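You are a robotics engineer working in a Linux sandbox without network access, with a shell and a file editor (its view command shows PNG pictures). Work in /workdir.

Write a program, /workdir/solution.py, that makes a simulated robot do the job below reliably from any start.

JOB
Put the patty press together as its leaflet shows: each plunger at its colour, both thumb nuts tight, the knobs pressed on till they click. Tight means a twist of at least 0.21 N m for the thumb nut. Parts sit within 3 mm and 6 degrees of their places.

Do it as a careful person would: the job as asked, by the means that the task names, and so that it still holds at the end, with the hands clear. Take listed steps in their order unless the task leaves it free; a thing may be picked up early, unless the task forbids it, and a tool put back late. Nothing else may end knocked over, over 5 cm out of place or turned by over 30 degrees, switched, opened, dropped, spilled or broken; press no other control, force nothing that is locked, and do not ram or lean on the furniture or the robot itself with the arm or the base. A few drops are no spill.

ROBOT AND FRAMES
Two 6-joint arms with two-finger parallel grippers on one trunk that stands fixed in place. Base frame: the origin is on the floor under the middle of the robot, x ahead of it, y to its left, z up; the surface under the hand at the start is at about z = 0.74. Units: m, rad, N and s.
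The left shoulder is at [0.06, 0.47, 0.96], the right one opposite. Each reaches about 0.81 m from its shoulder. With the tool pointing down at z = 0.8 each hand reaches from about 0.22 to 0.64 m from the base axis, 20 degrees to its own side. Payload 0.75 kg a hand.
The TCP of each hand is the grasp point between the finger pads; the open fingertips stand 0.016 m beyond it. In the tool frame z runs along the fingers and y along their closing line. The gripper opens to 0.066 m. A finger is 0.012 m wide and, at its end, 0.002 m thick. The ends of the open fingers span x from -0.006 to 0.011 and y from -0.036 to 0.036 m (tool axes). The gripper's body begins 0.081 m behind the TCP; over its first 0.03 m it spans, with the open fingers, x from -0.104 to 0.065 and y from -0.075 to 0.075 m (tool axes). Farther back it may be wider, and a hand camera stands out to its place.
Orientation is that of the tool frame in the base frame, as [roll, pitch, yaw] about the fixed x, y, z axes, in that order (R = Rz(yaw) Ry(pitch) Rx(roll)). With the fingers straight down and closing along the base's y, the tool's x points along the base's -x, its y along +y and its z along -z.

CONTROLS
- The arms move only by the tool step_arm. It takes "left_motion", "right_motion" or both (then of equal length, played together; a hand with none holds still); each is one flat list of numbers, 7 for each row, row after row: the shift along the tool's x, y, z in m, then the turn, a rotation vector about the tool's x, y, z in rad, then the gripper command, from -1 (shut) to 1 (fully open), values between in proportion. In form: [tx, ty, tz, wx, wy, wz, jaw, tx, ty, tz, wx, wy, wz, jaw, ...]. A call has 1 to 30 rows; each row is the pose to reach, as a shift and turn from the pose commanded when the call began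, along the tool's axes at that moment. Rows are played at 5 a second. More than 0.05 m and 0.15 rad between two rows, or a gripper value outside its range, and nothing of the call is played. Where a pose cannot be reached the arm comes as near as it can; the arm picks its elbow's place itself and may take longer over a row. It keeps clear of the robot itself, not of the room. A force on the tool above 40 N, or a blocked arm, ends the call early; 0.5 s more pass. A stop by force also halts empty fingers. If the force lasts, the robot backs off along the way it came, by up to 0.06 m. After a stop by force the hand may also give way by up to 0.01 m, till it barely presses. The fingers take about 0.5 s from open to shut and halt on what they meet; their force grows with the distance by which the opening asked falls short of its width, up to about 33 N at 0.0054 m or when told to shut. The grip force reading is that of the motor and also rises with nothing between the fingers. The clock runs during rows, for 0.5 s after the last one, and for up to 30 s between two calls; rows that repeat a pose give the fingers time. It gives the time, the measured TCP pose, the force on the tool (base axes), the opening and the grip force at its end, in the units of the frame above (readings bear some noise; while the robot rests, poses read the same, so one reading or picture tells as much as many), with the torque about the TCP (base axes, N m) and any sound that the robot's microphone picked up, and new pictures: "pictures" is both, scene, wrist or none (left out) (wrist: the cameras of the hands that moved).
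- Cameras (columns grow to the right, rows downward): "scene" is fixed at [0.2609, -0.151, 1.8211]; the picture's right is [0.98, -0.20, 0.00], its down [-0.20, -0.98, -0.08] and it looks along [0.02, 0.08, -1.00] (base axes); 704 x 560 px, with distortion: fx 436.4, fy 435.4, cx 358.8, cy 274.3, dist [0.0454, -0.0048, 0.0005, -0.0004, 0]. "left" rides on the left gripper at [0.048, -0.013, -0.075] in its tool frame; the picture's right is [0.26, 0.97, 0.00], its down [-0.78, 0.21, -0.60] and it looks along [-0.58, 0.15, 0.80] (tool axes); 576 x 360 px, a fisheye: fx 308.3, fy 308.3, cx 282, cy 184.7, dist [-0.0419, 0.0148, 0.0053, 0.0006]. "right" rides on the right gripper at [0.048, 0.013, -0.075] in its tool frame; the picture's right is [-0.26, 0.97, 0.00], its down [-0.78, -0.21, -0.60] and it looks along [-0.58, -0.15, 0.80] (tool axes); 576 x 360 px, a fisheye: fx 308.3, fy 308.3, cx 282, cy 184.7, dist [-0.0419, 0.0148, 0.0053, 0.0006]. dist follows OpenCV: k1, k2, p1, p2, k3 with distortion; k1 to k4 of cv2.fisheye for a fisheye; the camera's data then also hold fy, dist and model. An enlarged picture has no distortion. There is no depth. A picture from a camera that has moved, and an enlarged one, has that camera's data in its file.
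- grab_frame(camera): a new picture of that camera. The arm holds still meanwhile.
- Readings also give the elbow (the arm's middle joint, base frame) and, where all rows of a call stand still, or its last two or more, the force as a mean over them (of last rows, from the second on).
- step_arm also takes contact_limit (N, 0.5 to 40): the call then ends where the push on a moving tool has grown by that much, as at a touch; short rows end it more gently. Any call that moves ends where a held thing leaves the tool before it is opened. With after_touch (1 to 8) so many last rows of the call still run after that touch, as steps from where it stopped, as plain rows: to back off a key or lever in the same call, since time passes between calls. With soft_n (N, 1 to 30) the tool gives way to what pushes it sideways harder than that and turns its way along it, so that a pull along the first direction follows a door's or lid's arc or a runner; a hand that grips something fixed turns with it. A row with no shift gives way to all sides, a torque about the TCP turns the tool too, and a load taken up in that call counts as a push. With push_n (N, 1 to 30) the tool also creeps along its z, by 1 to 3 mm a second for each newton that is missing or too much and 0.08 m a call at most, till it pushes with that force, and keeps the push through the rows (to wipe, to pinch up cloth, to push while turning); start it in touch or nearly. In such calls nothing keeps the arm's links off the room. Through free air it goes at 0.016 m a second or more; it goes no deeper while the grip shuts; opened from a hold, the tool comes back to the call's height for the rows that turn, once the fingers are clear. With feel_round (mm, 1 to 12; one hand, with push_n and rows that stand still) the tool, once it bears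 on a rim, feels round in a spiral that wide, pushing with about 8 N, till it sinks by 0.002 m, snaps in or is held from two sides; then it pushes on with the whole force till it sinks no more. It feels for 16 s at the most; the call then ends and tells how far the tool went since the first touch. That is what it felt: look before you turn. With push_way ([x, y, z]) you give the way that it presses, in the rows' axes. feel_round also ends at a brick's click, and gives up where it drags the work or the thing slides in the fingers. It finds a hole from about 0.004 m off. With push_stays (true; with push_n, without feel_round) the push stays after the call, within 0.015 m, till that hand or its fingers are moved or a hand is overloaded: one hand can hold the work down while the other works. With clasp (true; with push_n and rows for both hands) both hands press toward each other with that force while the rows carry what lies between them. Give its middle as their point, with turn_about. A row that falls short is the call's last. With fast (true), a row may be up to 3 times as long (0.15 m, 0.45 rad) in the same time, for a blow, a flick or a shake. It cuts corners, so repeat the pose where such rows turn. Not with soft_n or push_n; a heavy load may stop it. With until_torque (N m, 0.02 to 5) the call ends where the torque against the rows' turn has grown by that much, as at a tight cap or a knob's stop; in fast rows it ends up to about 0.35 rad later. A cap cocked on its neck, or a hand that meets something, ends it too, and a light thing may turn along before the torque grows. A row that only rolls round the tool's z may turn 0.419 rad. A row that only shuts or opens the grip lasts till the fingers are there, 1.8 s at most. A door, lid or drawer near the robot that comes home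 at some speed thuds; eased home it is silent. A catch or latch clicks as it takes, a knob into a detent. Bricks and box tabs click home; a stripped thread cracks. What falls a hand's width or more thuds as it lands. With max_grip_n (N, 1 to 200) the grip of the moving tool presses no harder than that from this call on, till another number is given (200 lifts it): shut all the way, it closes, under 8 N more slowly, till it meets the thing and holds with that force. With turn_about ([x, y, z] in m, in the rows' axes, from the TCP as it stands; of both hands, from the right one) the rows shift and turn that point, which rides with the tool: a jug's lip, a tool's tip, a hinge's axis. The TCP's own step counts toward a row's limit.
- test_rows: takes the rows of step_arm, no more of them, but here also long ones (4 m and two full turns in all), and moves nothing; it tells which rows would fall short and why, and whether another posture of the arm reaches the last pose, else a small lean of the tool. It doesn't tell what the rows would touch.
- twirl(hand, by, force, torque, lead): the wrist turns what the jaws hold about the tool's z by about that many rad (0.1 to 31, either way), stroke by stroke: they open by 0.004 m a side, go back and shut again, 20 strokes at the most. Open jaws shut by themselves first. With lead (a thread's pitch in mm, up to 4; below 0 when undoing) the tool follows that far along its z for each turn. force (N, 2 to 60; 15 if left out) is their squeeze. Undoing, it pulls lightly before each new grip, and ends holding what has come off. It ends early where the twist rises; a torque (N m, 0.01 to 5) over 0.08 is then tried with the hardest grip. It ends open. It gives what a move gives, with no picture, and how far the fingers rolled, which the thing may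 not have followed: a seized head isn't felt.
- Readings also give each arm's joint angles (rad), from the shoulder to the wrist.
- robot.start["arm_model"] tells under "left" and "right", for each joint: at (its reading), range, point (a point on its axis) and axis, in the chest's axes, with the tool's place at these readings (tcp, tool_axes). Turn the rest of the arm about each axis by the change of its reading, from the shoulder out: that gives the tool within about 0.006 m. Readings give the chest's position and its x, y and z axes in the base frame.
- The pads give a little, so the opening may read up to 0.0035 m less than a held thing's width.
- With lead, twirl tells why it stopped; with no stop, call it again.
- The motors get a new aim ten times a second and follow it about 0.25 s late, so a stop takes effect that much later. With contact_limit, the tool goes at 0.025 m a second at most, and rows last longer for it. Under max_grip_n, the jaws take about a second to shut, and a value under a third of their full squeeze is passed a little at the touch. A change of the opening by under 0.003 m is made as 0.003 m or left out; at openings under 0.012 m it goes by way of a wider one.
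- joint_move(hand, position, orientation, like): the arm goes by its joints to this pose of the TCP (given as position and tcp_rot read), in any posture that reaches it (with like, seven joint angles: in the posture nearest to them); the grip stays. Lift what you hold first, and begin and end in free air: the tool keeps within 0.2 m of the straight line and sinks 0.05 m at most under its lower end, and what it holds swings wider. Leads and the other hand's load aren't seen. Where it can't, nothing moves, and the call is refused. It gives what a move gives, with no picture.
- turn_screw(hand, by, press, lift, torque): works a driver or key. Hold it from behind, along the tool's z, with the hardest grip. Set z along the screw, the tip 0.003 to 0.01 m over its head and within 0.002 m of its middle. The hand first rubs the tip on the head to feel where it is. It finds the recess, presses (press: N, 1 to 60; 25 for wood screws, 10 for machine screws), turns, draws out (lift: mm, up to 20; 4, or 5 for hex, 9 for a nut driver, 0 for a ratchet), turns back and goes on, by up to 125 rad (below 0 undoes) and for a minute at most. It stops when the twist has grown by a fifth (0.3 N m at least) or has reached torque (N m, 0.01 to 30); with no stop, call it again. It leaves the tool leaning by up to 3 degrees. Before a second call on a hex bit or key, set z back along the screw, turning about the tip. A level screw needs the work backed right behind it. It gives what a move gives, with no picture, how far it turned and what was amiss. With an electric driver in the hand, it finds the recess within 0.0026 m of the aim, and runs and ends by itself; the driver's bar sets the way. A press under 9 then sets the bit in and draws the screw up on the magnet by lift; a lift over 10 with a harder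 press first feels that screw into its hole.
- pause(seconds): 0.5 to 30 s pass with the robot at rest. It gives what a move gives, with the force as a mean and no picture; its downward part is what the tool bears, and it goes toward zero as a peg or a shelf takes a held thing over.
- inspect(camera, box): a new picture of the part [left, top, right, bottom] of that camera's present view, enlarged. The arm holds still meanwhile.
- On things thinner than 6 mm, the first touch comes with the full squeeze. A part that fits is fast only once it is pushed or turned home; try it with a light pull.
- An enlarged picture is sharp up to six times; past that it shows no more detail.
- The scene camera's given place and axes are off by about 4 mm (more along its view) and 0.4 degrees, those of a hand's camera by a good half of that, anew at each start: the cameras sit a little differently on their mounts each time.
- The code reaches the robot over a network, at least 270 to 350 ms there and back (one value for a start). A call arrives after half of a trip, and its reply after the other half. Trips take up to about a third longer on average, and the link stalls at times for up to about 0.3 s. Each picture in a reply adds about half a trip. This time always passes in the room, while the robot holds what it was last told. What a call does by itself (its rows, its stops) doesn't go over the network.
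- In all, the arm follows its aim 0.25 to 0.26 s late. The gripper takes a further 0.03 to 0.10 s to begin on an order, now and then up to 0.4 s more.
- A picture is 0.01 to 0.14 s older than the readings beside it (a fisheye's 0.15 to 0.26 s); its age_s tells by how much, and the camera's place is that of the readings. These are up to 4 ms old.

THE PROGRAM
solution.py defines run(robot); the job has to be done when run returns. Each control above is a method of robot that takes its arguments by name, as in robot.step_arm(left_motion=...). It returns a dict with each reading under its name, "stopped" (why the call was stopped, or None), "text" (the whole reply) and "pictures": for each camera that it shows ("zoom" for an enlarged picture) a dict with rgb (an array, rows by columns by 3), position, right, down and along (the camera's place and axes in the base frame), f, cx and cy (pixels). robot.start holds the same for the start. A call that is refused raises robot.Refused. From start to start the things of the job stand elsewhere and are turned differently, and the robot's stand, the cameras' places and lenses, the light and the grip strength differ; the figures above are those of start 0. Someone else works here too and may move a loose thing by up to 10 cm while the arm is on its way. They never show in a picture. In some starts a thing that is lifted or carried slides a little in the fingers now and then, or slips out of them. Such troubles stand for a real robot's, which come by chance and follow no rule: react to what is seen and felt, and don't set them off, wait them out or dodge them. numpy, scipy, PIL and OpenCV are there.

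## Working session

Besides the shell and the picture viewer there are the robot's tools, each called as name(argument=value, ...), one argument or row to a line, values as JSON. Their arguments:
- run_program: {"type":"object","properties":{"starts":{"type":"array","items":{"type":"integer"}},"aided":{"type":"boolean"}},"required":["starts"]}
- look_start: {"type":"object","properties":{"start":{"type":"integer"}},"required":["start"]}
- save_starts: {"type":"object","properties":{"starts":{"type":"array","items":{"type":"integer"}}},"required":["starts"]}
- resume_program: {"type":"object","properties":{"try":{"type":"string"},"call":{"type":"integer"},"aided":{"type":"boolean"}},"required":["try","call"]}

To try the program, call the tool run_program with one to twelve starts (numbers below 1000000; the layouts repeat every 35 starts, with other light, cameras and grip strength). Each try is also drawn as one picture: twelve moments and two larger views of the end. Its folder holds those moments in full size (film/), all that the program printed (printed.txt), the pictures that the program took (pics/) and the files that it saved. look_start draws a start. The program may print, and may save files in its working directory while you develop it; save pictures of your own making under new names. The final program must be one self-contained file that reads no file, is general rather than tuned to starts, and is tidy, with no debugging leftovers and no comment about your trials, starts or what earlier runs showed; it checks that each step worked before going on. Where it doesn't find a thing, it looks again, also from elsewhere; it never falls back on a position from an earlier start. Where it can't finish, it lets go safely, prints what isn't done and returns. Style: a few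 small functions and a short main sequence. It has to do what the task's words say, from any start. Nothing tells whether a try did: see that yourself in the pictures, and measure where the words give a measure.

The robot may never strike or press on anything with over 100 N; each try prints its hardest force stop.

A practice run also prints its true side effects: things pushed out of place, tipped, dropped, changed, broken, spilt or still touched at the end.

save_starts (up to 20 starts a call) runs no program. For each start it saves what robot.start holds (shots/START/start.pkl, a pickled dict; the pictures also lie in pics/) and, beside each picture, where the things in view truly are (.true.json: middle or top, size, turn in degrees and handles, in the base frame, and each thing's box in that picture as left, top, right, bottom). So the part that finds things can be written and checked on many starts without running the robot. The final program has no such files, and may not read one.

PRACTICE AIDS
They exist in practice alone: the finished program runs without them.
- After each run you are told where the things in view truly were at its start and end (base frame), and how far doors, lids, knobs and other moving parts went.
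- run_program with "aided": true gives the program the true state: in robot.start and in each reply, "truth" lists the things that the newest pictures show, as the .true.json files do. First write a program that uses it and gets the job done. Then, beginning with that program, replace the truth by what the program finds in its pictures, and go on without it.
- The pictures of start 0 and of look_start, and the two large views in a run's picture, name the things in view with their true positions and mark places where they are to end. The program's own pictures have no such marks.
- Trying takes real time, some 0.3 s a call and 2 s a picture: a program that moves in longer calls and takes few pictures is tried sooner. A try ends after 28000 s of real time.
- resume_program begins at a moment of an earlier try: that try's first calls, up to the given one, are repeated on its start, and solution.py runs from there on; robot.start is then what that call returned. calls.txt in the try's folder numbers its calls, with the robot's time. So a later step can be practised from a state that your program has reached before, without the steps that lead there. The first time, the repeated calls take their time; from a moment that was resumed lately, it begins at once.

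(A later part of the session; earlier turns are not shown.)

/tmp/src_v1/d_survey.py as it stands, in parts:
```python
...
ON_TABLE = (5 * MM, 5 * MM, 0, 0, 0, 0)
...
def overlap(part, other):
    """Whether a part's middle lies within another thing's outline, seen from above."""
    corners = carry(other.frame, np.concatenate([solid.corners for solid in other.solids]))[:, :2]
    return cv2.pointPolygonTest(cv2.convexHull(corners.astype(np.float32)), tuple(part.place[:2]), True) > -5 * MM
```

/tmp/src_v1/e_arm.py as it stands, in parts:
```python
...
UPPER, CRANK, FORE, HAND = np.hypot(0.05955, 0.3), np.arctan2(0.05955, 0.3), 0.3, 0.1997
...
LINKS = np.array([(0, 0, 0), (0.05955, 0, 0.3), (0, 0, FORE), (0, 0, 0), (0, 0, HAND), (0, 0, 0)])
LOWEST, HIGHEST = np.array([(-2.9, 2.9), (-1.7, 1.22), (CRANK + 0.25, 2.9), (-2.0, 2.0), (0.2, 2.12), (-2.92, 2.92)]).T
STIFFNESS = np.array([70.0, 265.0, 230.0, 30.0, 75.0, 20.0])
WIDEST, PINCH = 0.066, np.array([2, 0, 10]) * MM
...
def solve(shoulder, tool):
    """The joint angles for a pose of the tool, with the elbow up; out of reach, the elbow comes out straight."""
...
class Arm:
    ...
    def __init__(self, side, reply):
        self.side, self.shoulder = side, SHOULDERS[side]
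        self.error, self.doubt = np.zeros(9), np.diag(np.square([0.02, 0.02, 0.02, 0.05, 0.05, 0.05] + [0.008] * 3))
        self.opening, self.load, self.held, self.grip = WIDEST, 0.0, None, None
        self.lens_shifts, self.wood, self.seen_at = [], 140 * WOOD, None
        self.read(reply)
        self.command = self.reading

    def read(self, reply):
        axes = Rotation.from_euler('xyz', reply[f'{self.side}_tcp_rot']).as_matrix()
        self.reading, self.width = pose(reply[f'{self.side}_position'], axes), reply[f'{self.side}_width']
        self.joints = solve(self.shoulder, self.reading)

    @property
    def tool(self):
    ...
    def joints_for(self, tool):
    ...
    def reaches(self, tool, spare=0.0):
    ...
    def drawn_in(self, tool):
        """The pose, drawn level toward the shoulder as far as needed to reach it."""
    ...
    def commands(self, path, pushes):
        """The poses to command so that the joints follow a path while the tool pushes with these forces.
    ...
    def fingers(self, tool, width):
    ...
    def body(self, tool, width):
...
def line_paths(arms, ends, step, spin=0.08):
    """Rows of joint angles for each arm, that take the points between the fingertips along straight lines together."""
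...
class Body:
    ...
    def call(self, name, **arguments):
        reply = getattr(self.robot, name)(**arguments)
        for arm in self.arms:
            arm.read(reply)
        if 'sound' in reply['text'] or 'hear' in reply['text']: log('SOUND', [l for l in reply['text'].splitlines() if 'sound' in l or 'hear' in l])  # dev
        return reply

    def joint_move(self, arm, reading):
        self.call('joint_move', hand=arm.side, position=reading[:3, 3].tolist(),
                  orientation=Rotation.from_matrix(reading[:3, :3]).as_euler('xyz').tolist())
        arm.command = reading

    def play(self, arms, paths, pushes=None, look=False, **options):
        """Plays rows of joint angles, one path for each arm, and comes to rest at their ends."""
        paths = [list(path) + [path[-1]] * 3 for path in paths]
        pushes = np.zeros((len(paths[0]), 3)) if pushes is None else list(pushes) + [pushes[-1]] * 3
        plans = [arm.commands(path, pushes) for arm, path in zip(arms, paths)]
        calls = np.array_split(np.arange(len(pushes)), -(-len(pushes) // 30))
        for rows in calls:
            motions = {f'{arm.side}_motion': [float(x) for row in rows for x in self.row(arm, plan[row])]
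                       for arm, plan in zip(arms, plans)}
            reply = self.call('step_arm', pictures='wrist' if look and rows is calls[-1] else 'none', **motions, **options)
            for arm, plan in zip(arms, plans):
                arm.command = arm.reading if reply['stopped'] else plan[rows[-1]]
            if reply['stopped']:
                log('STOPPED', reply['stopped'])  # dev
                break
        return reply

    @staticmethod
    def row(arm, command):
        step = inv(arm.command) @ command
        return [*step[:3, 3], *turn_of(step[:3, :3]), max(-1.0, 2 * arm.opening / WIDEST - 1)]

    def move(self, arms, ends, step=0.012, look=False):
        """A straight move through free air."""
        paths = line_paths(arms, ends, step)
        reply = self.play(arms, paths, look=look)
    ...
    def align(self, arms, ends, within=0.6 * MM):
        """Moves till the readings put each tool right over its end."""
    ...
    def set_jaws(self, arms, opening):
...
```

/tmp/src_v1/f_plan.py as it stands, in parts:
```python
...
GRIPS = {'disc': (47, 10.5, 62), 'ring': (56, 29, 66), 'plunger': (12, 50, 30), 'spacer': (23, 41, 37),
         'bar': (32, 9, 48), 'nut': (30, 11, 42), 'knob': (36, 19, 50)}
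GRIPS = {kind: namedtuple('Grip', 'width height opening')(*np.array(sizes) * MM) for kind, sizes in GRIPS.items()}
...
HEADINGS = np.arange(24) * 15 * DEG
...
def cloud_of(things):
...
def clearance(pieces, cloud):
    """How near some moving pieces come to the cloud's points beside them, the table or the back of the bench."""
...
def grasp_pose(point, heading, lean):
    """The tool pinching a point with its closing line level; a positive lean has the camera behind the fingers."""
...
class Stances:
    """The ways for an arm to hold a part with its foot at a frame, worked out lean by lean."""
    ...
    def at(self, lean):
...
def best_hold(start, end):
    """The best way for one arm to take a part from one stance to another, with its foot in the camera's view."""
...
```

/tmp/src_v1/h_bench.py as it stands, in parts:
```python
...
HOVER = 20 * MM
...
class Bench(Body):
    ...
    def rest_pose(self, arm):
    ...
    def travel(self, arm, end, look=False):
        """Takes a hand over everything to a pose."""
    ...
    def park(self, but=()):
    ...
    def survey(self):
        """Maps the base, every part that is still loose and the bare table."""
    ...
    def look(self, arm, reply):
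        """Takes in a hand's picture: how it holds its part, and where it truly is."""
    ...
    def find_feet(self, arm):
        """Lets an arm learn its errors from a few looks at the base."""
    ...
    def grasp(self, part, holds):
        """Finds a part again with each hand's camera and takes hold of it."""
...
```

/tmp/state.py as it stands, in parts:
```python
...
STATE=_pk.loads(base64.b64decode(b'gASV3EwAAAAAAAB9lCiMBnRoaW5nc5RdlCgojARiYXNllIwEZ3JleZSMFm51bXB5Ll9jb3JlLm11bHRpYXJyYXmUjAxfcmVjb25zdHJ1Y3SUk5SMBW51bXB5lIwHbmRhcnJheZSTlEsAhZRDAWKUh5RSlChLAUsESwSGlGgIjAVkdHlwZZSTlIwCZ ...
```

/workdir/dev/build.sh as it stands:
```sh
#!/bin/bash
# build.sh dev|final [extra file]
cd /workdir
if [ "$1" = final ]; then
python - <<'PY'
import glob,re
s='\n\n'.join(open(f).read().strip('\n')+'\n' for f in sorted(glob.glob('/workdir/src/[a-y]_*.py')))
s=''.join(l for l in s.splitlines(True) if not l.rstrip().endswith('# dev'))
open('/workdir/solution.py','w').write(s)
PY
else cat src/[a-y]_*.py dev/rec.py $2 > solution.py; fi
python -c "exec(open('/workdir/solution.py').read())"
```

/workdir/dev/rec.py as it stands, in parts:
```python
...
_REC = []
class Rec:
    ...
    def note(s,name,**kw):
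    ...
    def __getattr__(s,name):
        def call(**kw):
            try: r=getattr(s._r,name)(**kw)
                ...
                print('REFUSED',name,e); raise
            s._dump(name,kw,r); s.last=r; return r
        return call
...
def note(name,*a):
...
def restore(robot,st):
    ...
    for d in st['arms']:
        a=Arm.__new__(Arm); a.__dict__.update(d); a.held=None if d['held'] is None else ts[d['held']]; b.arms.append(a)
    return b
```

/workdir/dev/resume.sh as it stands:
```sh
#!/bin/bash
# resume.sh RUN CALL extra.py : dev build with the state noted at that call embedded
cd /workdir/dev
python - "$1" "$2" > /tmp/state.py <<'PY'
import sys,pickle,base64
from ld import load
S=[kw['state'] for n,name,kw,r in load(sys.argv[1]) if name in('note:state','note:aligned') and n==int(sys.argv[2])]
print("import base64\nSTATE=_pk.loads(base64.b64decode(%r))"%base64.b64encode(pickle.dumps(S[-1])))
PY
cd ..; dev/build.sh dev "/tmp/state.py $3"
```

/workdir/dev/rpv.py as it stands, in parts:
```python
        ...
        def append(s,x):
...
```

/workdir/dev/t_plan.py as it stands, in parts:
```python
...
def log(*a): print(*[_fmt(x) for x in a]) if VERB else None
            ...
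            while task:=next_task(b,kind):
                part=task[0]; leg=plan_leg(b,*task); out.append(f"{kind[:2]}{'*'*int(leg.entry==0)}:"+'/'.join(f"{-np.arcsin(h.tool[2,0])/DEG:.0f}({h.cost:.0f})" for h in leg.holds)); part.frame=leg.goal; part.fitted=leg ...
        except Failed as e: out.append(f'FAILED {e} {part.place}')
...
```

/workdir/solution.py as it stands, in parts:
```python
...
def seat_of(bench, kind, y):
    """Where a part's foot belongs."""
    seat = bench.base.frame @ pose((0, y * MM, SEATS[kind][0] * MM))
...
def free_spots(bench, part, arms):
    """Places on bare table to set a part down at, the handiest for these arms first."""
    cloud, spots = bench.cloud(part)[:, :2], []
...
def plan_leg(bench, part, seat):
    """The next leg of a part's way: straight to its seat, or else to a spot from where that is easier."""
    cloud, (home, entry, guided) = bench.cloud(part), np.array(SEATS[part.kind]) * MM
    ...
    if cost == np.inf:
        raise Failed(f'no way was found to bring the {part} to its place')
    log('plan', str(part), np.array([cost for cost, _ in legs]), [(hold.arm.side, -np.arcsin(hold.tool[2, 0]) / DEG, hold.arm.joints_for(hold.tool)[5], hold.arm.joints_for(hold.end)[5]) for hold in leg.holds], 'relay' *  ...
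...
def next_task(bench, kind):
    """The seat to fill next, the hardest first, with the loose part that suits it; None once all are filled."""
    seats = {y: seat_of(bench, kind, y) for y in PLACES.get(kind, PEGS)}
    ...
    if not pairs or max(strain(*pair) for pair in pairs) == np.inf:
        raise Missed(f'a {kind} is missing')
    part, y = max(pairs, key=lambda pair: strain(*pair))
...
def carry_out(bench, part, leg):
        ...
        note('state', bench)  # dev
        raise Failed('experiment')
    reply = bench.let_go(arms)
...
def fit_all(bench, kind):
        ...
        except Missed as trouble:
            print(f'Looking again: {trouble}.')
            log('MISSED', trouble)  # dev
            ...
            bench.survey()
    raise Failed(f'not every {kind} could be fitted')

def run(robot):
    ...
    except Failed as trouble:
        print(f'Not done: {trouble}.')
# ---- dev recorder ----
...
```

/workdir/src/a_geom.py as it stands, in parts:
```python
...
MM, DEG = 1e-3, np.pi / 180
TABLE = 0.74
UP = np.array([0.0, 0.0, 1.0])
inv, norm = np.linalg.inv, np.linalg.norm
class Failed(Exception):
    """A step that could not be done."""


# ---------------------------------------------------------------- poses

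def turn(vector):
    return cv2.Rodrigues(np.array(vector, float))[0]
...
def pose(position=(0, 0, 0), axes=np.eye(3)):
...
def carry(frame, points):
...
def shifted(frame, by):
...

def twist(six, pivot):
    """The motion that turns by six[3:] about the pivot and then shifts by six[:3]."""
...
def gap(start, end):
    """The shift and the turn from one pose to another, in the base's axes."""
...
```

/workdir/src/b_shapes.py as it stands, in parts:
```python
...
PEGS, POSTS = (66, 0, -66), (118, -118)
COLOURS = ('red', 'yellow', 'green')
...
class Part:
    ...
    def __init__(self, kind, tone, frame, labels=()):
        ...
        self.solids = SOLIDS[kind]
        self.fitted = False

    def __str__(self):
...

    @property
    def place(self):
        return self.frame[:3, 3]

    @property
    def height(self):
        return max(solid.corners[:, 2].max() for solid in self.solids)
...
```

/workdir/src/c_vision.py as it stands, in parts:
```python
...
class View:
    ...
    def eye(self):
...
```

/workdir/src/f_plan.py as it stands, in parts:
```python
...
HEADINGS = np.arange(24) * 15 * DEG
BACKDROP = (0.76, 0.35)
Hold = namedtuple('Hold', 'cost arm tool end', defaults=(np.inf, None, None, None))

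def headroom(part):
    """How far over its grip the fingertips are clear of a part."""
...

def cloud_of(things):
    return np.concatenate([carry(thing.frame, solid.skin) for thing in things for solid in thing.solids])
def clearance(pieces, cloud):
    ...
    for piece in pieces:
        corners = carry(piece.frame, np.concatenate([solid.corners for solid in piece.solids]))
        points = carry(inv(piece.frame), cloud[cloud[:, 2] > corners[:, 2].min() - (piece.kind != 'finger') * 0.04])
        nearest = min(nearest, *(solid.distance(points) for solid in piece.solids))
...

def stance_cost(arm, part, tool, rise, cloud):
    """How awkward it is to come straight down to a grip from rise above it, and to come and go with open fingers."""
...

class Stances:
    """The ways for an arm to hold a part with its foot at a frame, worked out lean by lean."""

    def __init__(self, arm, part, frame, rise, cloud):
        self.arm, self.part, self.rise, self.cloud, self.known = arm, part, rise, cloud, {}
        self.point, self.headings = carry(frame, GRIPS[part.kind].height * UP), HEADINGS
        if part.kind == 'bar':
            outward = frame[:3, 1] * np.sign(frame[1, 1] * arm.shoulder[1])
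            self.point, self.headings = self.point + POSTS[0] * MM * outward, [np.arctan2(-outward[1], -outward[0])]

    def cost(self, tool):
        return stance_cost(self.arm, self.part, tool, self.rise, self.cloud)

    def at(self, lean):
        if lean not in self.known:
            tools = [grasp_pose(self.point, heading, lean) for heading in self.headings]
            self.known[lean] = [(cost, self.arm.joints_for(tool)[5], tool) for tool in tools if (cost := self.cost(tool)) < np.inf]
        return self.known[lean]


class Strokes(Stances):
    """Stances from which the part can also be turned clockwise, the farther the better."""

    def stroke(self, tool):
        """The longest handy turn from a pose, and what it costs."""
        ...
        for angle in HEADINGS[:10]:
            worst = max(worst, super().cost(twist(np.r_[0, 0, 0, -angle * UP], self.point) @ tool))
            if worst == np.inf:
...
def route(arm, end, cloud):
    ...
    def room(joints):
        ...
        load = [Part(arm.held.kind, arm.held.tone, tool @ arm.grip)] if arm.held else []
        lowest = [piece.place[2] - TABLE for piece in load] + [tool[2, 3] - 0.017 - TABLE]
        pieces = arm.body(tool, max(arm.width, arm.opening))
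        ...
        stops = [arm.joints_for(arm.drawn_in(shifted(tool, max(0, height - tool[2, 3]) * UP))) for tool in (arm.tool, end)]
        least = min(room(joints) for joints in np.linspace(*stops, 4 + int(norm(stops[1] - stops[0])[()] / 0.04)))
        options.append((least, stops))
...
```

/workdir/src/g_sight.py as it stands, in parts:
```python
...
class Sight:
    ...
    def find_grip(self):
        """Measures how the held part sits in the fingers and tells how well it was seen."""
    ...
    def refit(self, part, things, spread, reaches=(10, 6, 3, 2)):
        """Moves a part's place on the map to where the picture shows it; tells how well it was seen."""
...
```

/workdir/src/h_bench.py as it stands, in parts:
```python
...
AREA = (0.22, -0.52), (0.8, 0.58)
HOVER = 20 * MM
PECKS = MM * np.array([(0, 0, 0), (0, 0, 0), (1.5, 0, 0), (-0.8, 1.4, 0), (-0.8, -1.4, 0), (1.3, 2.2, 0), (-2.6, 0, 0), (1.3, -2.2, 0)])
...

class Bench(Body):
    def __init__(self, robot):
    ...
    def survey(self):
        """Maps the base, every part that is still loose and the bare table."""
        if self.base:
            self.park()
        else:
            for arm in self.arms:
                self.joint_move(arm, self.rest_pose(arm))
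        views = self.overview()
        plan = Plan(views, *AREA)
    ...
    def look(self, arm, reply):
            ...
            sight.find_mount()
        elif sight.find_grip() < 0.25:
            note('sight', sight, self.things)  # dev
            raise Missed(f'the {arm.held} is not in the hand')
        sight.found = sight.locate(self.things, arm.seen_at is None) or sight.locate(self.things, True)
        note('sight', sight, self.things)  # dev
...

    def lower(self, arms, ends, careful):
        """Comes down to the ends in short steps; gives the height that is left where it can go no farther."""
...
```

```bash
cd /workdir; python - <<'E'
s=open('src/a_geom.py').read()
s=s.replace('''    """A step that could not be done."""
''','''    """A step that could not be done."""


class Missed(Exception):
    """A thing was not where the map or the hand should have it."""
''')
s=s.replace('''def twist(six''','''def backed(tool, by):
    return tool @ pose([0, 0, -by])


def twist(six''')
open('src/a_geom.py','w').write(s)

s=open('src/b_shapes.py').read()
s=s.replace('''        self.fitted = False
''','''        self.fitted, self.moves = False, 0
''').replace('''    @property
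    def height(self):''','''    @property
    def corners(self):
        return carry(self.frame, np.concatenate([solid.corners for solid in self.solids]))

    @property
    def height(self):''')
open('src/b_shapes.py','w').write(s)

s=open('src/d_survey.py').read()
s=s.replace('''    corners = carry(other.frame, np.concatenate([solid.corners for solid in other.solids]))[:, :2]
    return cv2.pointPolygonTest(cv2.convexHull(corners.astype(np.float32)), tuple''','''    return cv2.pointPolygonTest(cv2.convexHull(other.corners[:, :2].astype(np.float32)), tuple''')
open('src/d_survey.py','w').write(s)

s=open('src/e_arm.py').read()
s=s.replace("(CRANK + 0.25, 2.9)","(CRANK + 0.42, 2.9)")
s=s.replace("""        self.opening, self.load, self.held, self.grip = WIDEST, 0.0, None, None
""","""        self.opening, self.load, self.held, self.grip, self.jolted = WIDEST, 0.0, None, None, False
""")
s=s.replace('''        self.joints = solve(self.shoulder, self.reading)
''','''        self.joints, self.torque = solve(self.shoulder, self.reading), np.array(reply[f'{self.side}_wrist_torque'])
''')
s=s.replace('''        if 'sound' in reply['text'] or 'hear' in reply['text']: log('SOUND', [l for l in reply['text'].splitlines() if 'sound' in l or 'hear' in l])  # dev
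''','''        if extra := [l for l in reply['text'].splitlines() if not l.startswith(('left', 'right', 'chest', 'time'))]: log('TEXT', extra, [k for k in reply if not k.startswith(('left', 'right', 'chest'))])  # dev
''')
s=s.replace('''        arm.command = reading

''','''        arm.command, arm.jolted = reading, False

''')
old=s[s.index("            for arm, plan in zip(arms, plans):\n                arm.command"):s.index("    @staticmethod")]
s=s.replace(old,'''            for arm, plan in zip(arms, plans):
                arm.command = plan[rows[-1]]
                if reply['stopped']:
                    arm.command, arm.jolted = arm.commands([arm.joints], [0 * UP])[0], True
            if reply['stopped']:
                raise Missed(reply['stopped'])
        return reply

''')
open('src/e_arm.py','w').write(s)

s=open('src/f_plan.py').read()
old=s[s.index("def headroom"):s.index("def cloud_of")]
s=s.replace(old,'''def way_out(part, frame, tool):
    """How far the tool has to back off along its axis from a part at this frame to be clear over it or beside it."""
    grip, upright = GRIPS[part.kind], np.clip(-tool[:3, 2] @ frame[:3, 2], 0.1, 0.999)
    return min((part.height - grip.height + 9 * MM) / upright, (grip.width / 2 + 14 * MM) / np.sqrt(1 - upright ** 2))


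''')
s=s.replace('''        corners = carry(piece.frame, np.concatenate([solid.corners for solid in piece.solids]))
''','''        corners = piece.corners
''')
old=s[s.index("def stance_cost"):s.index("    def at(self, lean)")]
s=s.replace(old,'''class Stances:
    """The ways for an arm to hold a part with its foot at a frame, and up to rise over it, worked out lean by lean."""

    def __init__(self, arm, part, frame, rise, cloud):
        self.arm, self.part, self.frame, self.rise, self.cloud, self.known = arm, part, frame, rise, cloud, {}
        self.point, self.headings = GRIPS[part.kind].height * UP, HEADINGS
        if part.kind == 'bar':
            side = np.sign(frame[1, 1] * arm.shoulder[1])
            self.point, self.headings = self.point + (0, side * POSTS[0] * MM, 0), [-side * np.pi / 2]

    def cost(self, tool):
        """How awkward it is to lift the part from this pose, and to come and go with open fingers."""
        arm, opening = self.arm, GRIPS[self.part.kind].opening
        ends = [shifted(tool, self.rise * UP), backed(tool, way_out(self.part, self.frame, tool) + 4 * MM)]
        if abs(tool[2, 1]) > 0.2 or tool[2, 2] > -0.4 or not all(arm.reaches(end, 0.02) for end in [tool, *ends]):
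            return np.inf
        hover = backed(ends[1], HOVER)
        room = min(clearance(arm.body(stop, opening), self.cloud)
                   for stop in [tool] + [arm.drawn_in(hover)] * (not arm.reaches(hover))) / MM
        joints = np.array([arm.joints_for(end) for end in ends])
        tight = np.maximum(0, 0.25 - np.minimum(joints - LOWEST, HIGHEST - joints).min(0)) @ (0, 0, 7, 2, 2, 3)
        return 3 * max(0, 1 - room / 16) ** 2 + tight if room > 2.5 else np.inf

''')
s=s.replace("tools = [grasp_pose(self.point, heading, lean)","tools = [self.frame @ grasp_pose(self.point, heading, lean)")
s=s.replace("twist(np.r_[0, 0, 0, -angle * UP], self.point) @ tool","screwed(tool, self.frame, angle)")
s=s.replace('''class Strokes(Stances):''','''def screwed(tool, frame, angle):
    """The pose turned clockwise about the upright through a frame."""
    return twist(np.r_[0, 0, 0, -angle * UP], frame[:3, 3]) @ tool


class Strokes(Stances):''')
s=s.replace("BACKDROP = (0.76, 0.35)","BACKDROP, HOVER = (0.76, 0.35), 22 * MM")
s=s.replace("lowest = [piece.place[2] - TABLE for piece in load]","lowest = [piece.corners[:, 2].min() - TABLE for piece in load]")
s=s.replace("int(norm(stops[1] - stops[0])[()] / 0.04)","int(norm(stops[1] - stops[0]) / 0.04)")
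open('src/f_plan.py','w').write(s)

s=open('src/h_bench.py').read()
old=s[s.index("HOVER = 20"):s.index("class Bench")]
s=s.replace(old,'''# where to try beside a seat: along the camera's line of sight, in which it judges worst, and across it
PECKS = MM * np.array([(0, 0), (0, 0), (-1.5, 0), (1.5, 0), (0, 1.4), (0, -1.4), (-3, 0), (3, 0),
                       (-1.6, 2), (1.6, -2), (-1.6, -2), (1.6, 2)])


''')
old=s[s.index("        elif sight.find_grip() < 0.25"):s.index("        sight.found =")]
s=s.replace(old,'''        elif not holds(arm, arm.held):
            raise Missed(f'the {arm.held} is not in the hand')
        else:
            sight.find_grip()
''')
s=s.replace("class Bench(Body):",'''def holds(arm, part):
    return arm.opening == 0 and abs(arm.width - GRIPS[part.kind].width + 1.5 * MM) < 4 * MM


class Bench(Body):''')
s=s[:s.index("    def lower(self")]+'''    def grasp(self, part, team):
        """Finds a part again with each hand's camera and takes hold of it."""
        def tools(clear=None):
            ends = [part.frame @ inv(grip) for grip in grips]
            return ends if clear is None else [arm.drawn_in(backed(end, way_out(part, part.frame, end) + clear))
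                                               for arm, end in zip(arms, ends)]

        def find(arm, reply):
            spread = ON_TABLE + 3 * DEG * np.eye(6)[5] * (part.kind == 'bar')
            if self.look(arm, reply).refit(part, self.things, spread) < 0.4:
                raise Missed(f'the {part} is not where it was')
        arms, grips = [hold.arm for hold in team], [inv(hold.tool) @ part.frame for hold in team]
        self.park(but=arms)
        for index, arm in enumerate(arms):
            arm.opening = GRIPS[part.kind].opening
            find(arm, self.travel(arm, tools(4 * MM + HOVER)[index], look=True))
        reply = self.move(arms, tools(4 * MM), look=True)
        for arm in arms:
            find(arm, reply)
        self.align(arms, tools(3 * MM), 1.2 * MM)
        self.play(arms, line_paths(arms, tools(), 4 * MM))
        if any(norm(gap(arm.tool, end)[:3]) > 5 * MM for arm, end in zip(arms, tools())):
            raise Missed(f'the fingers met something beside the {part}')
        self.align(arms, tools(), 1.2 * MM)
        self.set_jaws(arms, 0.0)
        log('closed', [arm.width * 1e3 for arm in arms], [gap(tool, arm.tool)[:3] * 1e3 for arm, tool in zip(arms, tools())])  # dev
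        if not all(holds(arm, part) for arm in arms):
            raise Missed(f'the fingers missed the {part}')
        part.origin = part.frame
        for arm in arms:
            arm.held, arm.grip = part, inv(arm.tool) @ part.frame

    def over(self, arms, goal, height):
        """The poses of the tools that hold the part this high over its goal."""
        return [arm.drawn_in(shifted(goal @ inv(arm.grip), height * UP)) for arm in arms]

    def height_over(self, arms, goal):
        return max((arm.tool @ arm.grip - goal)[2, 3] for arm in arms)

    def bring(self, arms, goal, height):
        """Lifts the held part and takes it to a height over its goal; gives the last reply."""
        self.move(arms, [shifted(arm.tool, 20 * MM * UP) for arm in arms])
        ends = self.over(arms, goal, height)
        if len(arms) == 1:
            return self.travel(arms[0], ends[0], look=True)
        self.move(arms, [shifted(arm.tool, max(0, (end - arm.tool)[2, 3]) * UP) for arm, end in zip(arms, ends)])
        self.move(arms, [shifted(end, (arm.tool - end)[2, 3] * UP) for arm, end in zip(arms, ends)])
        return self.move(arms, ends, look=True)

    def lower(self, arms, goal, rim):
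        """Lowers the held part in steps, short ones at the rim; gives the height that is left where it stays behind."""
        aims = [aim for aim in np.r_[rim - 3 * MM, np.arange(rim - 7 * MM, 0, -12 * MM)] if aim > 1.5 * MM]
        for aim in aims + [-1.5 * MM]:
            self.play(arms, line_paths(arms, self.over(arms, goal, aim), 3 * MM))
            left = self.height_over(arms, goal)
            log('lower', aim * 1e3, [gap(goal, arm.tool @ arm.grip)[:3] * 1e3 for arm in arms])  # dev
            if left - aim > 4 * MM:
                break
        return left

    def insert(self, arms, goal, entry, guided):
        """Lowers the held part onto its goal, trying beside it where it stays higher than guided; gives its frame."""
        left, reply = entry, self.bring(arms, goal, entry + HOVER)
        for along, across in PECKS:
            for arm in arms:
                self.look(arm, reply)
            reply = self.move(arms, self.over(arms, goal, left + 7 * MM), look=True)
            for arm in arms:
                self.look(arm, reply)
            closing = arms[0].tool[:3, 1]
            aim = shifted(goal, along * np.cross(UP, closing) + across * closing)
            self.align(arms, self.over(arms, aim, left + 4 * MM))
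            note('aligned', self)  # dev
            left = self.lower(arms, aim, left)
            if left < guided:
                return shifted(aim, left * UP)
            reply = self.move(arms, [shifted(arm.tool, 12 * MM * UP) for arm in arms], look=True)
        raise Missed(f'the {arms[0].held} does not go on')

    def let_go(self, arms, part):
        """Opens the fingers and backs them off the part; gives the last reply."""
        self.set_jaws(arms, GRIPS[part.kind].opening)
        for arm in arms:
            arm.held, arm.load = None, 0.0
        return self.move(arms, [backed(arm.tool, way_out(part, part.frame, arm.tool) + 14 * MM) for arm in arms], look=True)

    def clear_hands(self):
        """Puts back what the hands still hold, and lifts them off the work."""
        arms = [arm for arm in self.arms if arm.held and holds(arm, arm.held)]
        if arms:
            part = arms[0].held
            try:
                self.move(arms, [shifted(arm.tool, 30 * MM * UP) for arm in arms])
                self.bring(arms, part.origin, HOVER)
                self.lower(arms, part.origin, 12 * MM)
            except Missed as trouble:
                print(f'While putting the {part} back: {trouble}.')
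        for arm in self.arms:
            if norm(gap(arm.tool, self.rest_pose(arm))[:3]) > 0.05:
                arm.held, arm.load = None, 0.0
                self.set_jaws([arm], min(WIDEST, max(arm.width + 10 * MM, arm.opening)))
                self.move([arm], [backed(arm.tool, 40 * MM)])
'''
s=s.replace('''        if self.base:
            self.park()
        else:
            for arm in self.arms:
                self.joint_move(arm, self.rest_pose(arm))
''','''        if self.base:
            self.park()
        for arm in self.arms:
            if arm.jolted:
                self.joint_move(arm, self.rest_pose(arm))
''')
open('src/h_bench.py','w').write(s)
s=open('src/e_arm.py').read()
s=s.replace("self.jolted = WIDEST, 0.0, None, None, False","self.jolted = WIDEST, 0.0, None, None, True")
open('src/e_arm.py','w').write(s)
E
cat > src/i_job.py <<'E'
# ---------------------------------------------------------------- the job

# kind: the heights (mm over the table) of its foot when it is home, meets its first guide and is safely guided
SEATS = {'disc': (14, 22, 17.5), 'ring': (14, 29, 22), 'plunger': (29, 56, 46), 'spacer': (14, 97, 70), 'bar': (69, 133, 75),
         'nut': (81, 97, 92), 'knob': (123, 133, 130)}
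PLACES = {'spacer': POSTS, 'bar': (0,), 'nut': POSTS}
GUIDES = {'ring': 'disc', 'plunger': 'ring', 'knob': 'plunger'}
THREAD, PITCH, SNUG, TIGHT = 7.3 * MM, 1.25 * MM, 0.2, 0.21
Leg = namedtuple('Leg', 'cost part team goal seated')


def seat_of(bench, kind, y):
    """Where a part's foot belongs."""
    seat = bench.base.frame @ pose((0, y * MM, SEATS[kind][0] * MM))
    for guide in bench.parts:
        if guide.fitted and guide.kind == GUIDES.get(kind) and norm((guide.place - seat[:3, 3])[:2]) < 0.01:
            seat[:2, 3] = carry(guide.frame, guide.height * UP)[:2]
    return seat


def free_spots(bench, part, arms):
    """Places on bare table to set a part down at, the handiest for these arms first."""
    cloud, spots = bench.cloud()[:, :2], []
    for spot in sorted(bench.bare, key=lambda xy: max(norm(xy - arm.shoulder[:2]) for arm in arms)):
        if norm(cloud - spot, axis=1).min() > 0.05 and all(norm(spot - other) > 0.05 for other in spots):
            spots.append(spot)
    return [pose([*spot, TABLE]) for spot in spots[:5]]


def nearest_arm(bench, place):
    return min(bench.arms, key=lambda arm: norm(place - arm.shoulder))


def best_leg(bench, part, seat, cloud):
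    """The next leg of a part's way: straight to its seat, or else to a spot from where that is easier."""
    home, entry, _ = np.array(SEATS[part.kind]) * MM
    starts = {arm: Stances(arm, part, part.frame, 15 * MM, cloud) for arm in bench.arms}
    ends = {arm: (Strokes if part.kind == 'nut' else Stances)(arm, part, seat, entry - home + 8 * MM, cloud) for arm in bench.arms}
    holds = [best_hold(starts[arm], ends[arm]) for arm in bench.arms]
    teams = [holds] if part.kind == 'bar' else [[hold] for hold in holds]
    legs = [Leg(max(hold.cost for hold in team), part, team, seat, True) for team in teams]
    if part.kind != 'bar' and min(hold.cost for hold in holds) > 4:
        first, second = nearest_arm(bench, part.place), nearest_arm(bench, seat[:3, 3])
        for spot in free_spots(bench, part, (first, second)):
            hold = best_hold(starts[first], Stances(first, part, spot, 15 * MM, cloud))
            onward = best_hold(Stances(second, part, spot, 15 * MM, cloud), ends[second])
            legs.append(Leg(hold.cost + onward.cost + 2 + 4 * part.moves, part, [hold], spot, False))
    return min(legs, key=lambda leg: leg.cost)


def clearing_leg(bench, part, seat):
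    """A leg that takes a neighbour, which bars the way to a part, somewhere else."""
    for other in sorted(bench.parts, key=lambda other: norm(other.place - part.place))[1:6]:
        rest = cloud_of([thing for thing in bench.things if thing not in (part, other)])
        if not other.fitted and other.kind != 'bar' and other.moves < 2 and best_leg(bench, part, seat, rest).cost < np.inf:
            arm, cloud = nearest_arm(bench, other.place), bench.cloud(other)
            start = Stances(arm, other, other.frame, 15 * MM, cloud)
            for spot in free_spots(bench, other, [arm]):
                hold = best_hold(start, Stances(arm, other, spot, 15 * MM, cloud))
                if hold.cost < np.inf:
                    return Leg(hold.cost, other, [hold], spot, False)
    raise Failed(f'no way was found to bring the {part} to its place')


def plan_leg(bench, part, seat):
    leg = best_leg(bench, part, seat, bench.cloud(part))
    if leg.cost == np.inf:
        leg = clearing_leg(bench, part, seat)
    log('plan', str(leg.part), leg.cost, [(hold.arm.side, -np.arcsin(hold.tool[2, 0]) / DEG, hold.arm.joints_for(hold.tool)[[2, 5]], hold.arm.joints_for(hold.end)[[2, 5]]) for hold in leg.team], 'relay' * (not leg.seated))  # dev
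    return leg._replace(goal=leg.team[0].end @ inv(leg.team[0].tool) @ leg.part.frame)


def next_task(bench, kind):
    """The seat to fill next, the hardest first, with the loose part that suits it; None once all are filled."""
    seats = {y: seat_of(bench, kind, y) for y in PLACES.get(kind, PEGS)}
    seats = {y: seat for y, seat in seats.items()
             if not any(part.fitted and part.kind == kind and norm(gap(part.frame, seat)[:2]) < 0.02 for part in bench.parts)}
    if not seats:
        return None

    def strain(part, y):
        if part.tone in COLOURS and part.tone != bench.base.labels[PEGS.index(y)]:
            return np.inf
        return min(max(norm(spot - arm.shoulder) for spot in (part.place, seats[y][:3, 3])) for arm in bench.arms) ** 6
    loose = [part for part in bench.parts if part.kind == kind and not part.fitted]
    pairings = [list(zip(parts, seats)) for parts in permutations(loose, len(seats))]
    pairs = min(pairings, key=lambda pairs: sum(strain(*pair) for pair in pairs), default=[])
    if not pairs or max(strain(*pair) for pair in pairs) == np.inf:
        raise Missed(f'a {kind} is missing')
    part, y = max(pairs, key=lambda pair: strain(*pair))
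    return part, seats[y]


def stroke(bench, arm, start, seat, angles, enough):
    """Grips the nut at a pose, turns it through the angles till its twist is enough, and lets it go.

    Gives the angle that it was turned by and the twists that were felt on the way.
    """
    bench.set_jaws([arm], 0.0)
    twists = []
    for angle in angles:
        bench.play([arm], line_paths([arm], [screwed(start, seat, angle)], 10 * MM, 0.12))
        twists.append(arm.torque @ arm.reading[:3, 2] / arm.reading[2, 2])
        if twists[-1] > enough:
            break
    log('stroke', angle / DEG, twists, arm.width * 1e3, gap(screwed(start, seat, angle), arm.tool)[:3] * 1e3, truth_of('nut', seat))  # dev
    bench.set_jaws([arm], GRIPS['nut'].opening)
    return angle, twists


def screw_down(bench, arm, nut, seat):
    """Runs a nut down its post stroke by stroke, and tightens it till three fresh grips in a row feel it tight."""
    home, arm.held = seat @ inv(arm.grip), None
    span = Strokes(arm, nut, seat, THREAD, bench.cloud(nut)).stroke(home)[1] or 45 * DEG
    turned, snug, tight = 0.0, False, 0
    while tight < 3:
        if turned * PITCH / (2 * np.pi) > 1.5 * THREAD:
            raise Missed('the nut does not get tight')
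        left = max(0, THREAD - turned * PITCH / (2 * np.pi)) * (not snug)
        start, nut.frame = shifted(home, left * UP), shifted(seat, left * UP)
        if turned:
            reply = bench.play([arm], line_paths([arm], [start], 10 * MM, 0.12), look=snug)
            if snug:
                bench.look(arm, reply)
            bench.align([arm], [start], 1 * MM)
        steps = np.linspace(0, 24 * DEG, 5) if snug else np.linspace(0, span, 2 + int(span / (35 * DEG) * (left < 3 * MM)))
        angle, twists = stroke(bench, arm, start, seat, steps[1:], 2 * TIGHT if snug else SNUG)
        tight = tight + 1 if snug and np.sort(twists)[-2:].mean() > TIGHT else 0
        turned, snug = turned + angle, max(twists) > SNUG


def press_on(bench, arm, knob, seat):
    raise Failed('experiment')


def carry_out(bench, leg):
    """Takes a part along one leg of its way, and checks that it ends there."""
    part, arms = leg.part, [hold.arm for hold in leg.team]
    home, entry, guided = np.array(SEATS[part.kind] if leg.seated else (0, 0, 5)) * MM
    bench.grasp(part, leg.team)
    reached = bench.insert(arms, leg.goal, entry - home, guided - home)
    note('state', bench)  # dev
    if leg.seated and part.kind in ('nut', 'knob'):
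        (screw_down if part.kind == 'nut' else press_on)(bench, arms[0], part, leg.goal)
    part.frame, part.moves = leg.goal, part.moves + 1
    reply = bench.let_go(arms, part)
    for arm in arms:
        quality = bench.look(arm, reply).refit(part, bench.things, [1.5 * MM] * 2 + [0.5 * MM] + [0.5 * DEG] * 2 + [0])
    log('placed', str(part), gap(leg.goal, reached)[:3] * 1e3, quality, truth_of(part.kind, leg.goal))  # dev
    if quality < 0.3:
        raise Missed(f'the {part} is not where it was put')
    part.fitted = leg.seated


def fit_all(bench, kind):
    for _ in range(12):
        try:
            note('state', bench)  # dev
            task = next_task(bench, kind)
            if task is None:
                return
            carry_out(bench, plan_leg(bench, *task))
        except Missed as trouble:
            print(f'Looking again: {trouble}.')
            log('MISSED', trouble)  # dev
            note('state', bench)  # dev
            if sum('missing' in l for l in open('log.txt')) > 1: raise Failed('dev: missing twice')  # dev
            bench.clear_hands()
            bench.survey()
    raise Failed(f'not every {kind} could be fitted')


def run(robot):
    robot = Rec(robot)  # dev
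    bench = Bench(robot)
    bench.survey()
    for arm in bench.arms:
        bench.find_feet(arm)
    try:
        for kind in SEATS:
            fit_all(bench, kind)
    except Failed as trouble:
        print(f'Not done: {trouble}.')
E
cat >> dev/rec.py <<'E'
def truth_of(kind,frame):
    T=[t for t in getattr(_REC[0],'truth',[]) if (kind in t['name'] and ('knob' in t['name'])==(kind=='knob'))]
    if not T: return ''
    t=min(T,key=lambda t:norm(np.array(t['centre'])-frame[:3,3]))
    return f"true {t['centre']} tilt {t['tilt']} yaw {t['yaw']}"
E
sed -i 's/s._dump(name,kw,r); s.last=r; return r/s._dump(name,kw,r); s.last=r; s.truth=r.get("truth") or getattr(s,"truth",[]); return r/' dev/rec.py
sed -i 's/b.arms.append(a)$/b.arms.append(a); a.__dict__.setdefault("jolted",False)/' dev/rec.py
echo "def truth_of(*a): return ''" >> dev/lib.py
python - <<'E'
s=open('/workdir/dev/t_plan.py').read()
s=s.replace("""part=task[0]; leg=plan_leg(b,*task); out.append(f"{kind[:2]}{'*'*int(leg.entry==0)}:"+'/'.join(f"{-np.arcsin(h.tool[2,0])/DEG:.0f}({h.cost:.0f})" for h in leg.holds)); part.frame=leg.goal; part.fitted=leg.entry>0""","""leg=plan_leg(b,*task); part=leg.part; out.append(f"{part.kind[:2]}{'*'*(not leg.seated)}:"+'/'.join(f"{-np.arcsin(h.tool[2,0])/DEG:.0f}({h.cost:.0f})" for h in leg.team)); part.frame=leg.goal; part.fitted=leg.seated; part.moves+=1""")
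open('/workdir/dev/t_plan.py','w').write(s)
E
cd dev; export OMP_NUM_THREADS=1; time python t_plan.py
```

```text
006_start1 [ 0.4704 -0.0248] 11s di:35(3) di:21(1) di:-7(1) ri:21(1) ri:7(0) ri:-0(0) pl:28(2) pl:14(0) pl:14(0) sp:42(5) sp:21(1) ba:7(1)/14(1) nu:7(3) nu:14(3) kn:28(2) kn:14(0) kn:14(1)
007_start2 [ 0.5116 -0.0665] 18s di*:-0(0) di:35(4) di:-21(4) di:-0(0) ri:-42(7) ri*:-0(0) ri:-28(2) ri:-0(0) pl:28(2) pl:14(0) pl:14(0) sp:21(2) sp:21(1) ba:28(2)/14(1) nu:28(5) nu:14(3) kn:28(2) kn:14(1) kn:7(0)
007_start3 [0.4717 0.1288] 18s di:21(1) di:-0(0) di:-0(0) ri:21(1) ri:-0(0) ri:-0(0) pl*:7(0) pl:28(2) pl:28(2) pl:0(0) sp:42(4) sp:-0(0) ba:-0(1)/28(2) nu:35(6) nu:7(3) kn*:-0(0) kn*:-0(0) kn:35(2) kn:7(0) kn:-0(0)
007_start4 [ 0.5683 -0.0199] 34s di:-35(4) di:42(6) di:-21(5) sp*:21(1) ri*:49(6) ri:42(4) ri:28(2) ri:21(2) pl*:21(1) pl:28(3) pl:28(2) pl:21(1) sp:28(2) sp:21(1) ba:35(3)/28(3) nu:28(6) nu:28(6) kn*:-0(0) kn:35(3) kn:28(2) kn:28(1)
007_start5 [ 0.4744 -0.0859] 17s di*:-0(0) di:35(3) di:-21(3) di:-0(0) ri:35(4) ri:21(1) ri:-21(1) pl:14(0) pl:7(0) pl:-0(0) sp*:-0(0) sp:35(4) sp:-0(0) ba:21(1)/-0(0) nu:21(5) nu:14(3) kn:14(0) kn:21(1) kn:7(0)
007_start7 [0.5186 0.0829] 22s di:21(1) di:14(0) di:-0(0) ri:49(7) ri:21(1) ri:-0(0) pl:49(8) pl:42(7) pl:14(0) sp:28(2) sp:-0(0) ba:-0(0)/35(2) nu:28(6) nu:14(3) kn*:-0(0) kn*:7(0) kn:28(2) kn:14(0) kn:7(0)
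007_start8 [ 0.518  -0.0797] 19s di*:7(0) di:35(3) di:42(6) di:0(0) ri:42(6) ri:-28(3) ri:21(1) pl:21(1) pl:14(0) pl:7(0) sp*:14(0) sp:21(1) sp:-0(0) ba:28(2)/7(0) nu:28(6) nu:14(3) kn:28(2) kn:14(1) kn:7(0)
007_start11 [0.5218 0.0186] 18s di:35(2) di:21(1) di:-7(1) ri:49(6) ri:21(1) ri:14(0) pl*:14(0) pl:28(3) pl:21(1) pl:14(0) sp:35(4) sp:7(0) ba:7(1)/14(2) nu:21(5) nu:14(4) kn*:-0(0) kn:35(3) kn:21(1) kn:14(0)
007_start12 [0.4553 0.1234] 15s di:-0(0) di:-0(0) di:-0(0) ri:7(0) ri:-0(0) ri:-0(0) pl:35(3) pl:28(3) pl:7(0) sp:-14(3) sp:-0(0) ba:-0(0)/21(3) nu:28(5) nu:14(3) kn*:-0(0) kn*:-0(0) kn:28(2) kn:-0(0) kn:-0(0)
real	2m53.057s
user	2m51.029s
sys	0m0.128s
```

```bash
cd /workdir; cat > dev/e8.py <<'E'
def push_steps(b,arm,tool,forces,tag,seat):
    for f in forces:
        j=arm.joints_for(tool)
        try: r=b.play([arm],[[j]*2],[-f*UP]*2)
        except Missed as e: log('STOP',e); break
        log(tag,f,gap(tool,arm.tool)[:3]*1e3,r[arm.side+'_wrist_force'],arm.width*1e3,truth_of('knob',seat))
    b.play([arm],[[arm.joints_for(tool)]*2])
def run(robot):
    robot=Rec(robot); b=restore(robot,STATE)
    for a in b.arms: a.load=0.0; a.jolted=True
    for a in b.arms: b.joint_move(a,b.rest_pose(a))
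    for a in b.arms: b.align([a],[shifted(b.rest_pose(a),np.array([.15,-.1*np.sign(a.shoulder[1]),-.1]))])
    try: fit_all(b,'nut')
    except Failed as e: print(e)
    for k in range(3):
        note('state',b)
        leg=plan_leg(b,*next_task(b,'knob')); part=leg.part; arm=leg.team[0].arm; arms=[arm]; goal=leg.goal
        b.grasp(part,leg.team)
        if k==1:
            for off in (3,2,1.2):
                at=b.insert(arms,shifted(goal,np.array([0,off*MM,0])),10*MM,15*MM); log('off',off,gap(goal,at)*1e3,truth_of('knob',goal))
        at=b.insert(arms,goal,10*MM,15*MM); log('at',gap(goal,at)*1e3,truth_of('knob',goal)); note('state',b)
        if k<2: push_steps(b,arm,arm.tool,(4,8,12,16,20,24)[:6-4*k],'held',goal)
        part.frame=arm.tool@arm.grip; tool=arm.tool
        r=b.let_go(arms,part); b.look(arm,r).refit(part,b.things,[1.5*MM]*2+[3*MM]+[2*DEG]*2+[0]); log('released',gap(goal,part.frame)*1e3,truth_of('knob',goal))
        b.set_jaws(arms,0.0)
        top=carry(part.frame,part.height*UP); tip=np.array([2.3,0,16.9])*MM
        on=pose(top-tool[:3,:3]@tip,tool[:3,:3])
        b.align(arms,[shifted(on,6*MM*UP)]); b.play(arms,line_paths(arms,[on],3*MM))
        push_steps(b,arm,on,(4,8,12,16,20,24,28,32),'top',goal)
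        r=b.move(arms,[backed(on,25*MM)],look=True); arm.opening=.05
        part.frame=goal; part.fitted=True
    b.park(); note('state',b)
E
dev/resume.sh 015_start1 153 dev/e8.py
```

```text
(no output)
```

resume_program(
  try="015_start1",
  call=485,
  aided=true,
)

```text
start 1: the program crashed; ended at 1931 s after 236 calls; force stops 0; side effects: press knob0 is still touched; picture: runs/016_start1/film.png
truly, at the start (base frame, m): ejector disc middle [0.51, 0.19, 0.747], turned 45.0 degrees; mould ring middle [0.293, -0.1, 0.761], turned -3.0 degrees; red plunger middle [0.471, -0.226, 0.792], turned 58.0 degrees; ejector disc middle [0.698, 0.318, 0.747], turned -28.0 degrees; mould ring middle [0.406, 0.196, 0.761], turned -97.0 degrees; yellow plunger middle [0.38, -0.197, 0.792], turned -93.0 degrees; ejector disc middle [0.51, 0.311, 0.747], turned 173.0 degrees; mould ring middle [0.605, 0.171, 0.761], turned 163.0 degrees; green plunger middle [0.609, -0.202, 0.792], turned 98.0 degrees; bridge bar middle [0.378, 0.006, 0.746], turned -92.0 degrees; spacer tube middle [0.574, -0.086, 0.767], turned 65.0 degrees; spacer tube middle [0.623, 0.036, 0.767], turned -101.0 degrees; red plunger knob middle [0.375, -0.301, 0.753], turned 5.0 degrees; yellow plunger knob middle [0.486, -0.32, 0.753], turned -101.0 degrees; green plunger knob middle [0.663, -0.338, 0.753], turned 175.0 degrees; thumb nut middle [0.308, 0.122, 0.747], turned -72.0 degrees
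truly, at the end (base frame, m): mould ring middle [0.47, -0.091, 0.775], turned -21.0 degrees; red plunger middle [0.47, 0.04, 0.821], turned 74.0 degrees; mould ring middle [0.47, 0.041, 0.775], turned -111.0 degrees; yellow plunger middle [0.469, -0.025, 0.821], turned -77.0 degrees; mould ring middle [0.47, -0.025, 0.775], turned 148.0 degrees; green plunger middle [0.469, -0.091, 0.821], turned 113.0 degrees; bridge bar middle [0.469, -0.026, 0.815], turned -90.0 degrees; spacer tube middle [0.469, -0.144, 0.781], turned 96.0 degrees; spacer tube middle [0.47, 0.092, 0.781], turned -131.0 degrees; red plunger knob middle [0.47, 0.04, 0.876], turned 65.0 degrees; yellow plunger knob middle [0.486, -0.32, 0.753], turned -101.0 degrees; green plunger knob middle [0.663, -0.338, 0.753], turned 175.0 degrees; thumb nut middle [0.47, 0.093, 0.828], turned -71.0 degrees; thumb nut middle [0.469, -0.143, 0.828], turned 9.0 degrees; patty press base middle [0.469, -0.025, 0.788], turned -90.0 degrees; ketchup sample middle [0.355, 0.485, 0.76], turned -90.0 degrees
REFUSED step_arm row 1 steps farther than a row can; nothing moved
Traceback (most recent call last):
  File "solution.py", line 1381, in run
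    if k<2: push_steps(b,arm,arm.tool,(4,8,12,16,20,24)[:6-4*k],'held',goal)
            ~~~~~~~~~~^^^^^^^^^^^^^^^^^^^^^^^^^^^^^^^^^^^^^^^^^^^^^^^^^^^^^^
  File "solution.py", line 1365, in push_steps
    b.play([arm],[[arm.joints_for(tool)]*2])
    ~~~~~~^^^^^^^^^^^^^^^^^^^^^^^^^^^^^^^^^^
  File "solution.py", line 687, in play
    reply = self.call('step_arm', pictures='wrist' if look and rows is calls[-1] else 'none', **motions, **options)
  File "solution.py", line 667, in call
    reply = getattr(self.robot, name)(**arguments)
  File "solution.py", line 1321, in call
    try: r=getattr(s._r,name)(**kw)
           ~~~~~~~~~~~~~~~~~~^^^^^^
Refused: row 1 steps farther than a row can; nothing moved
```

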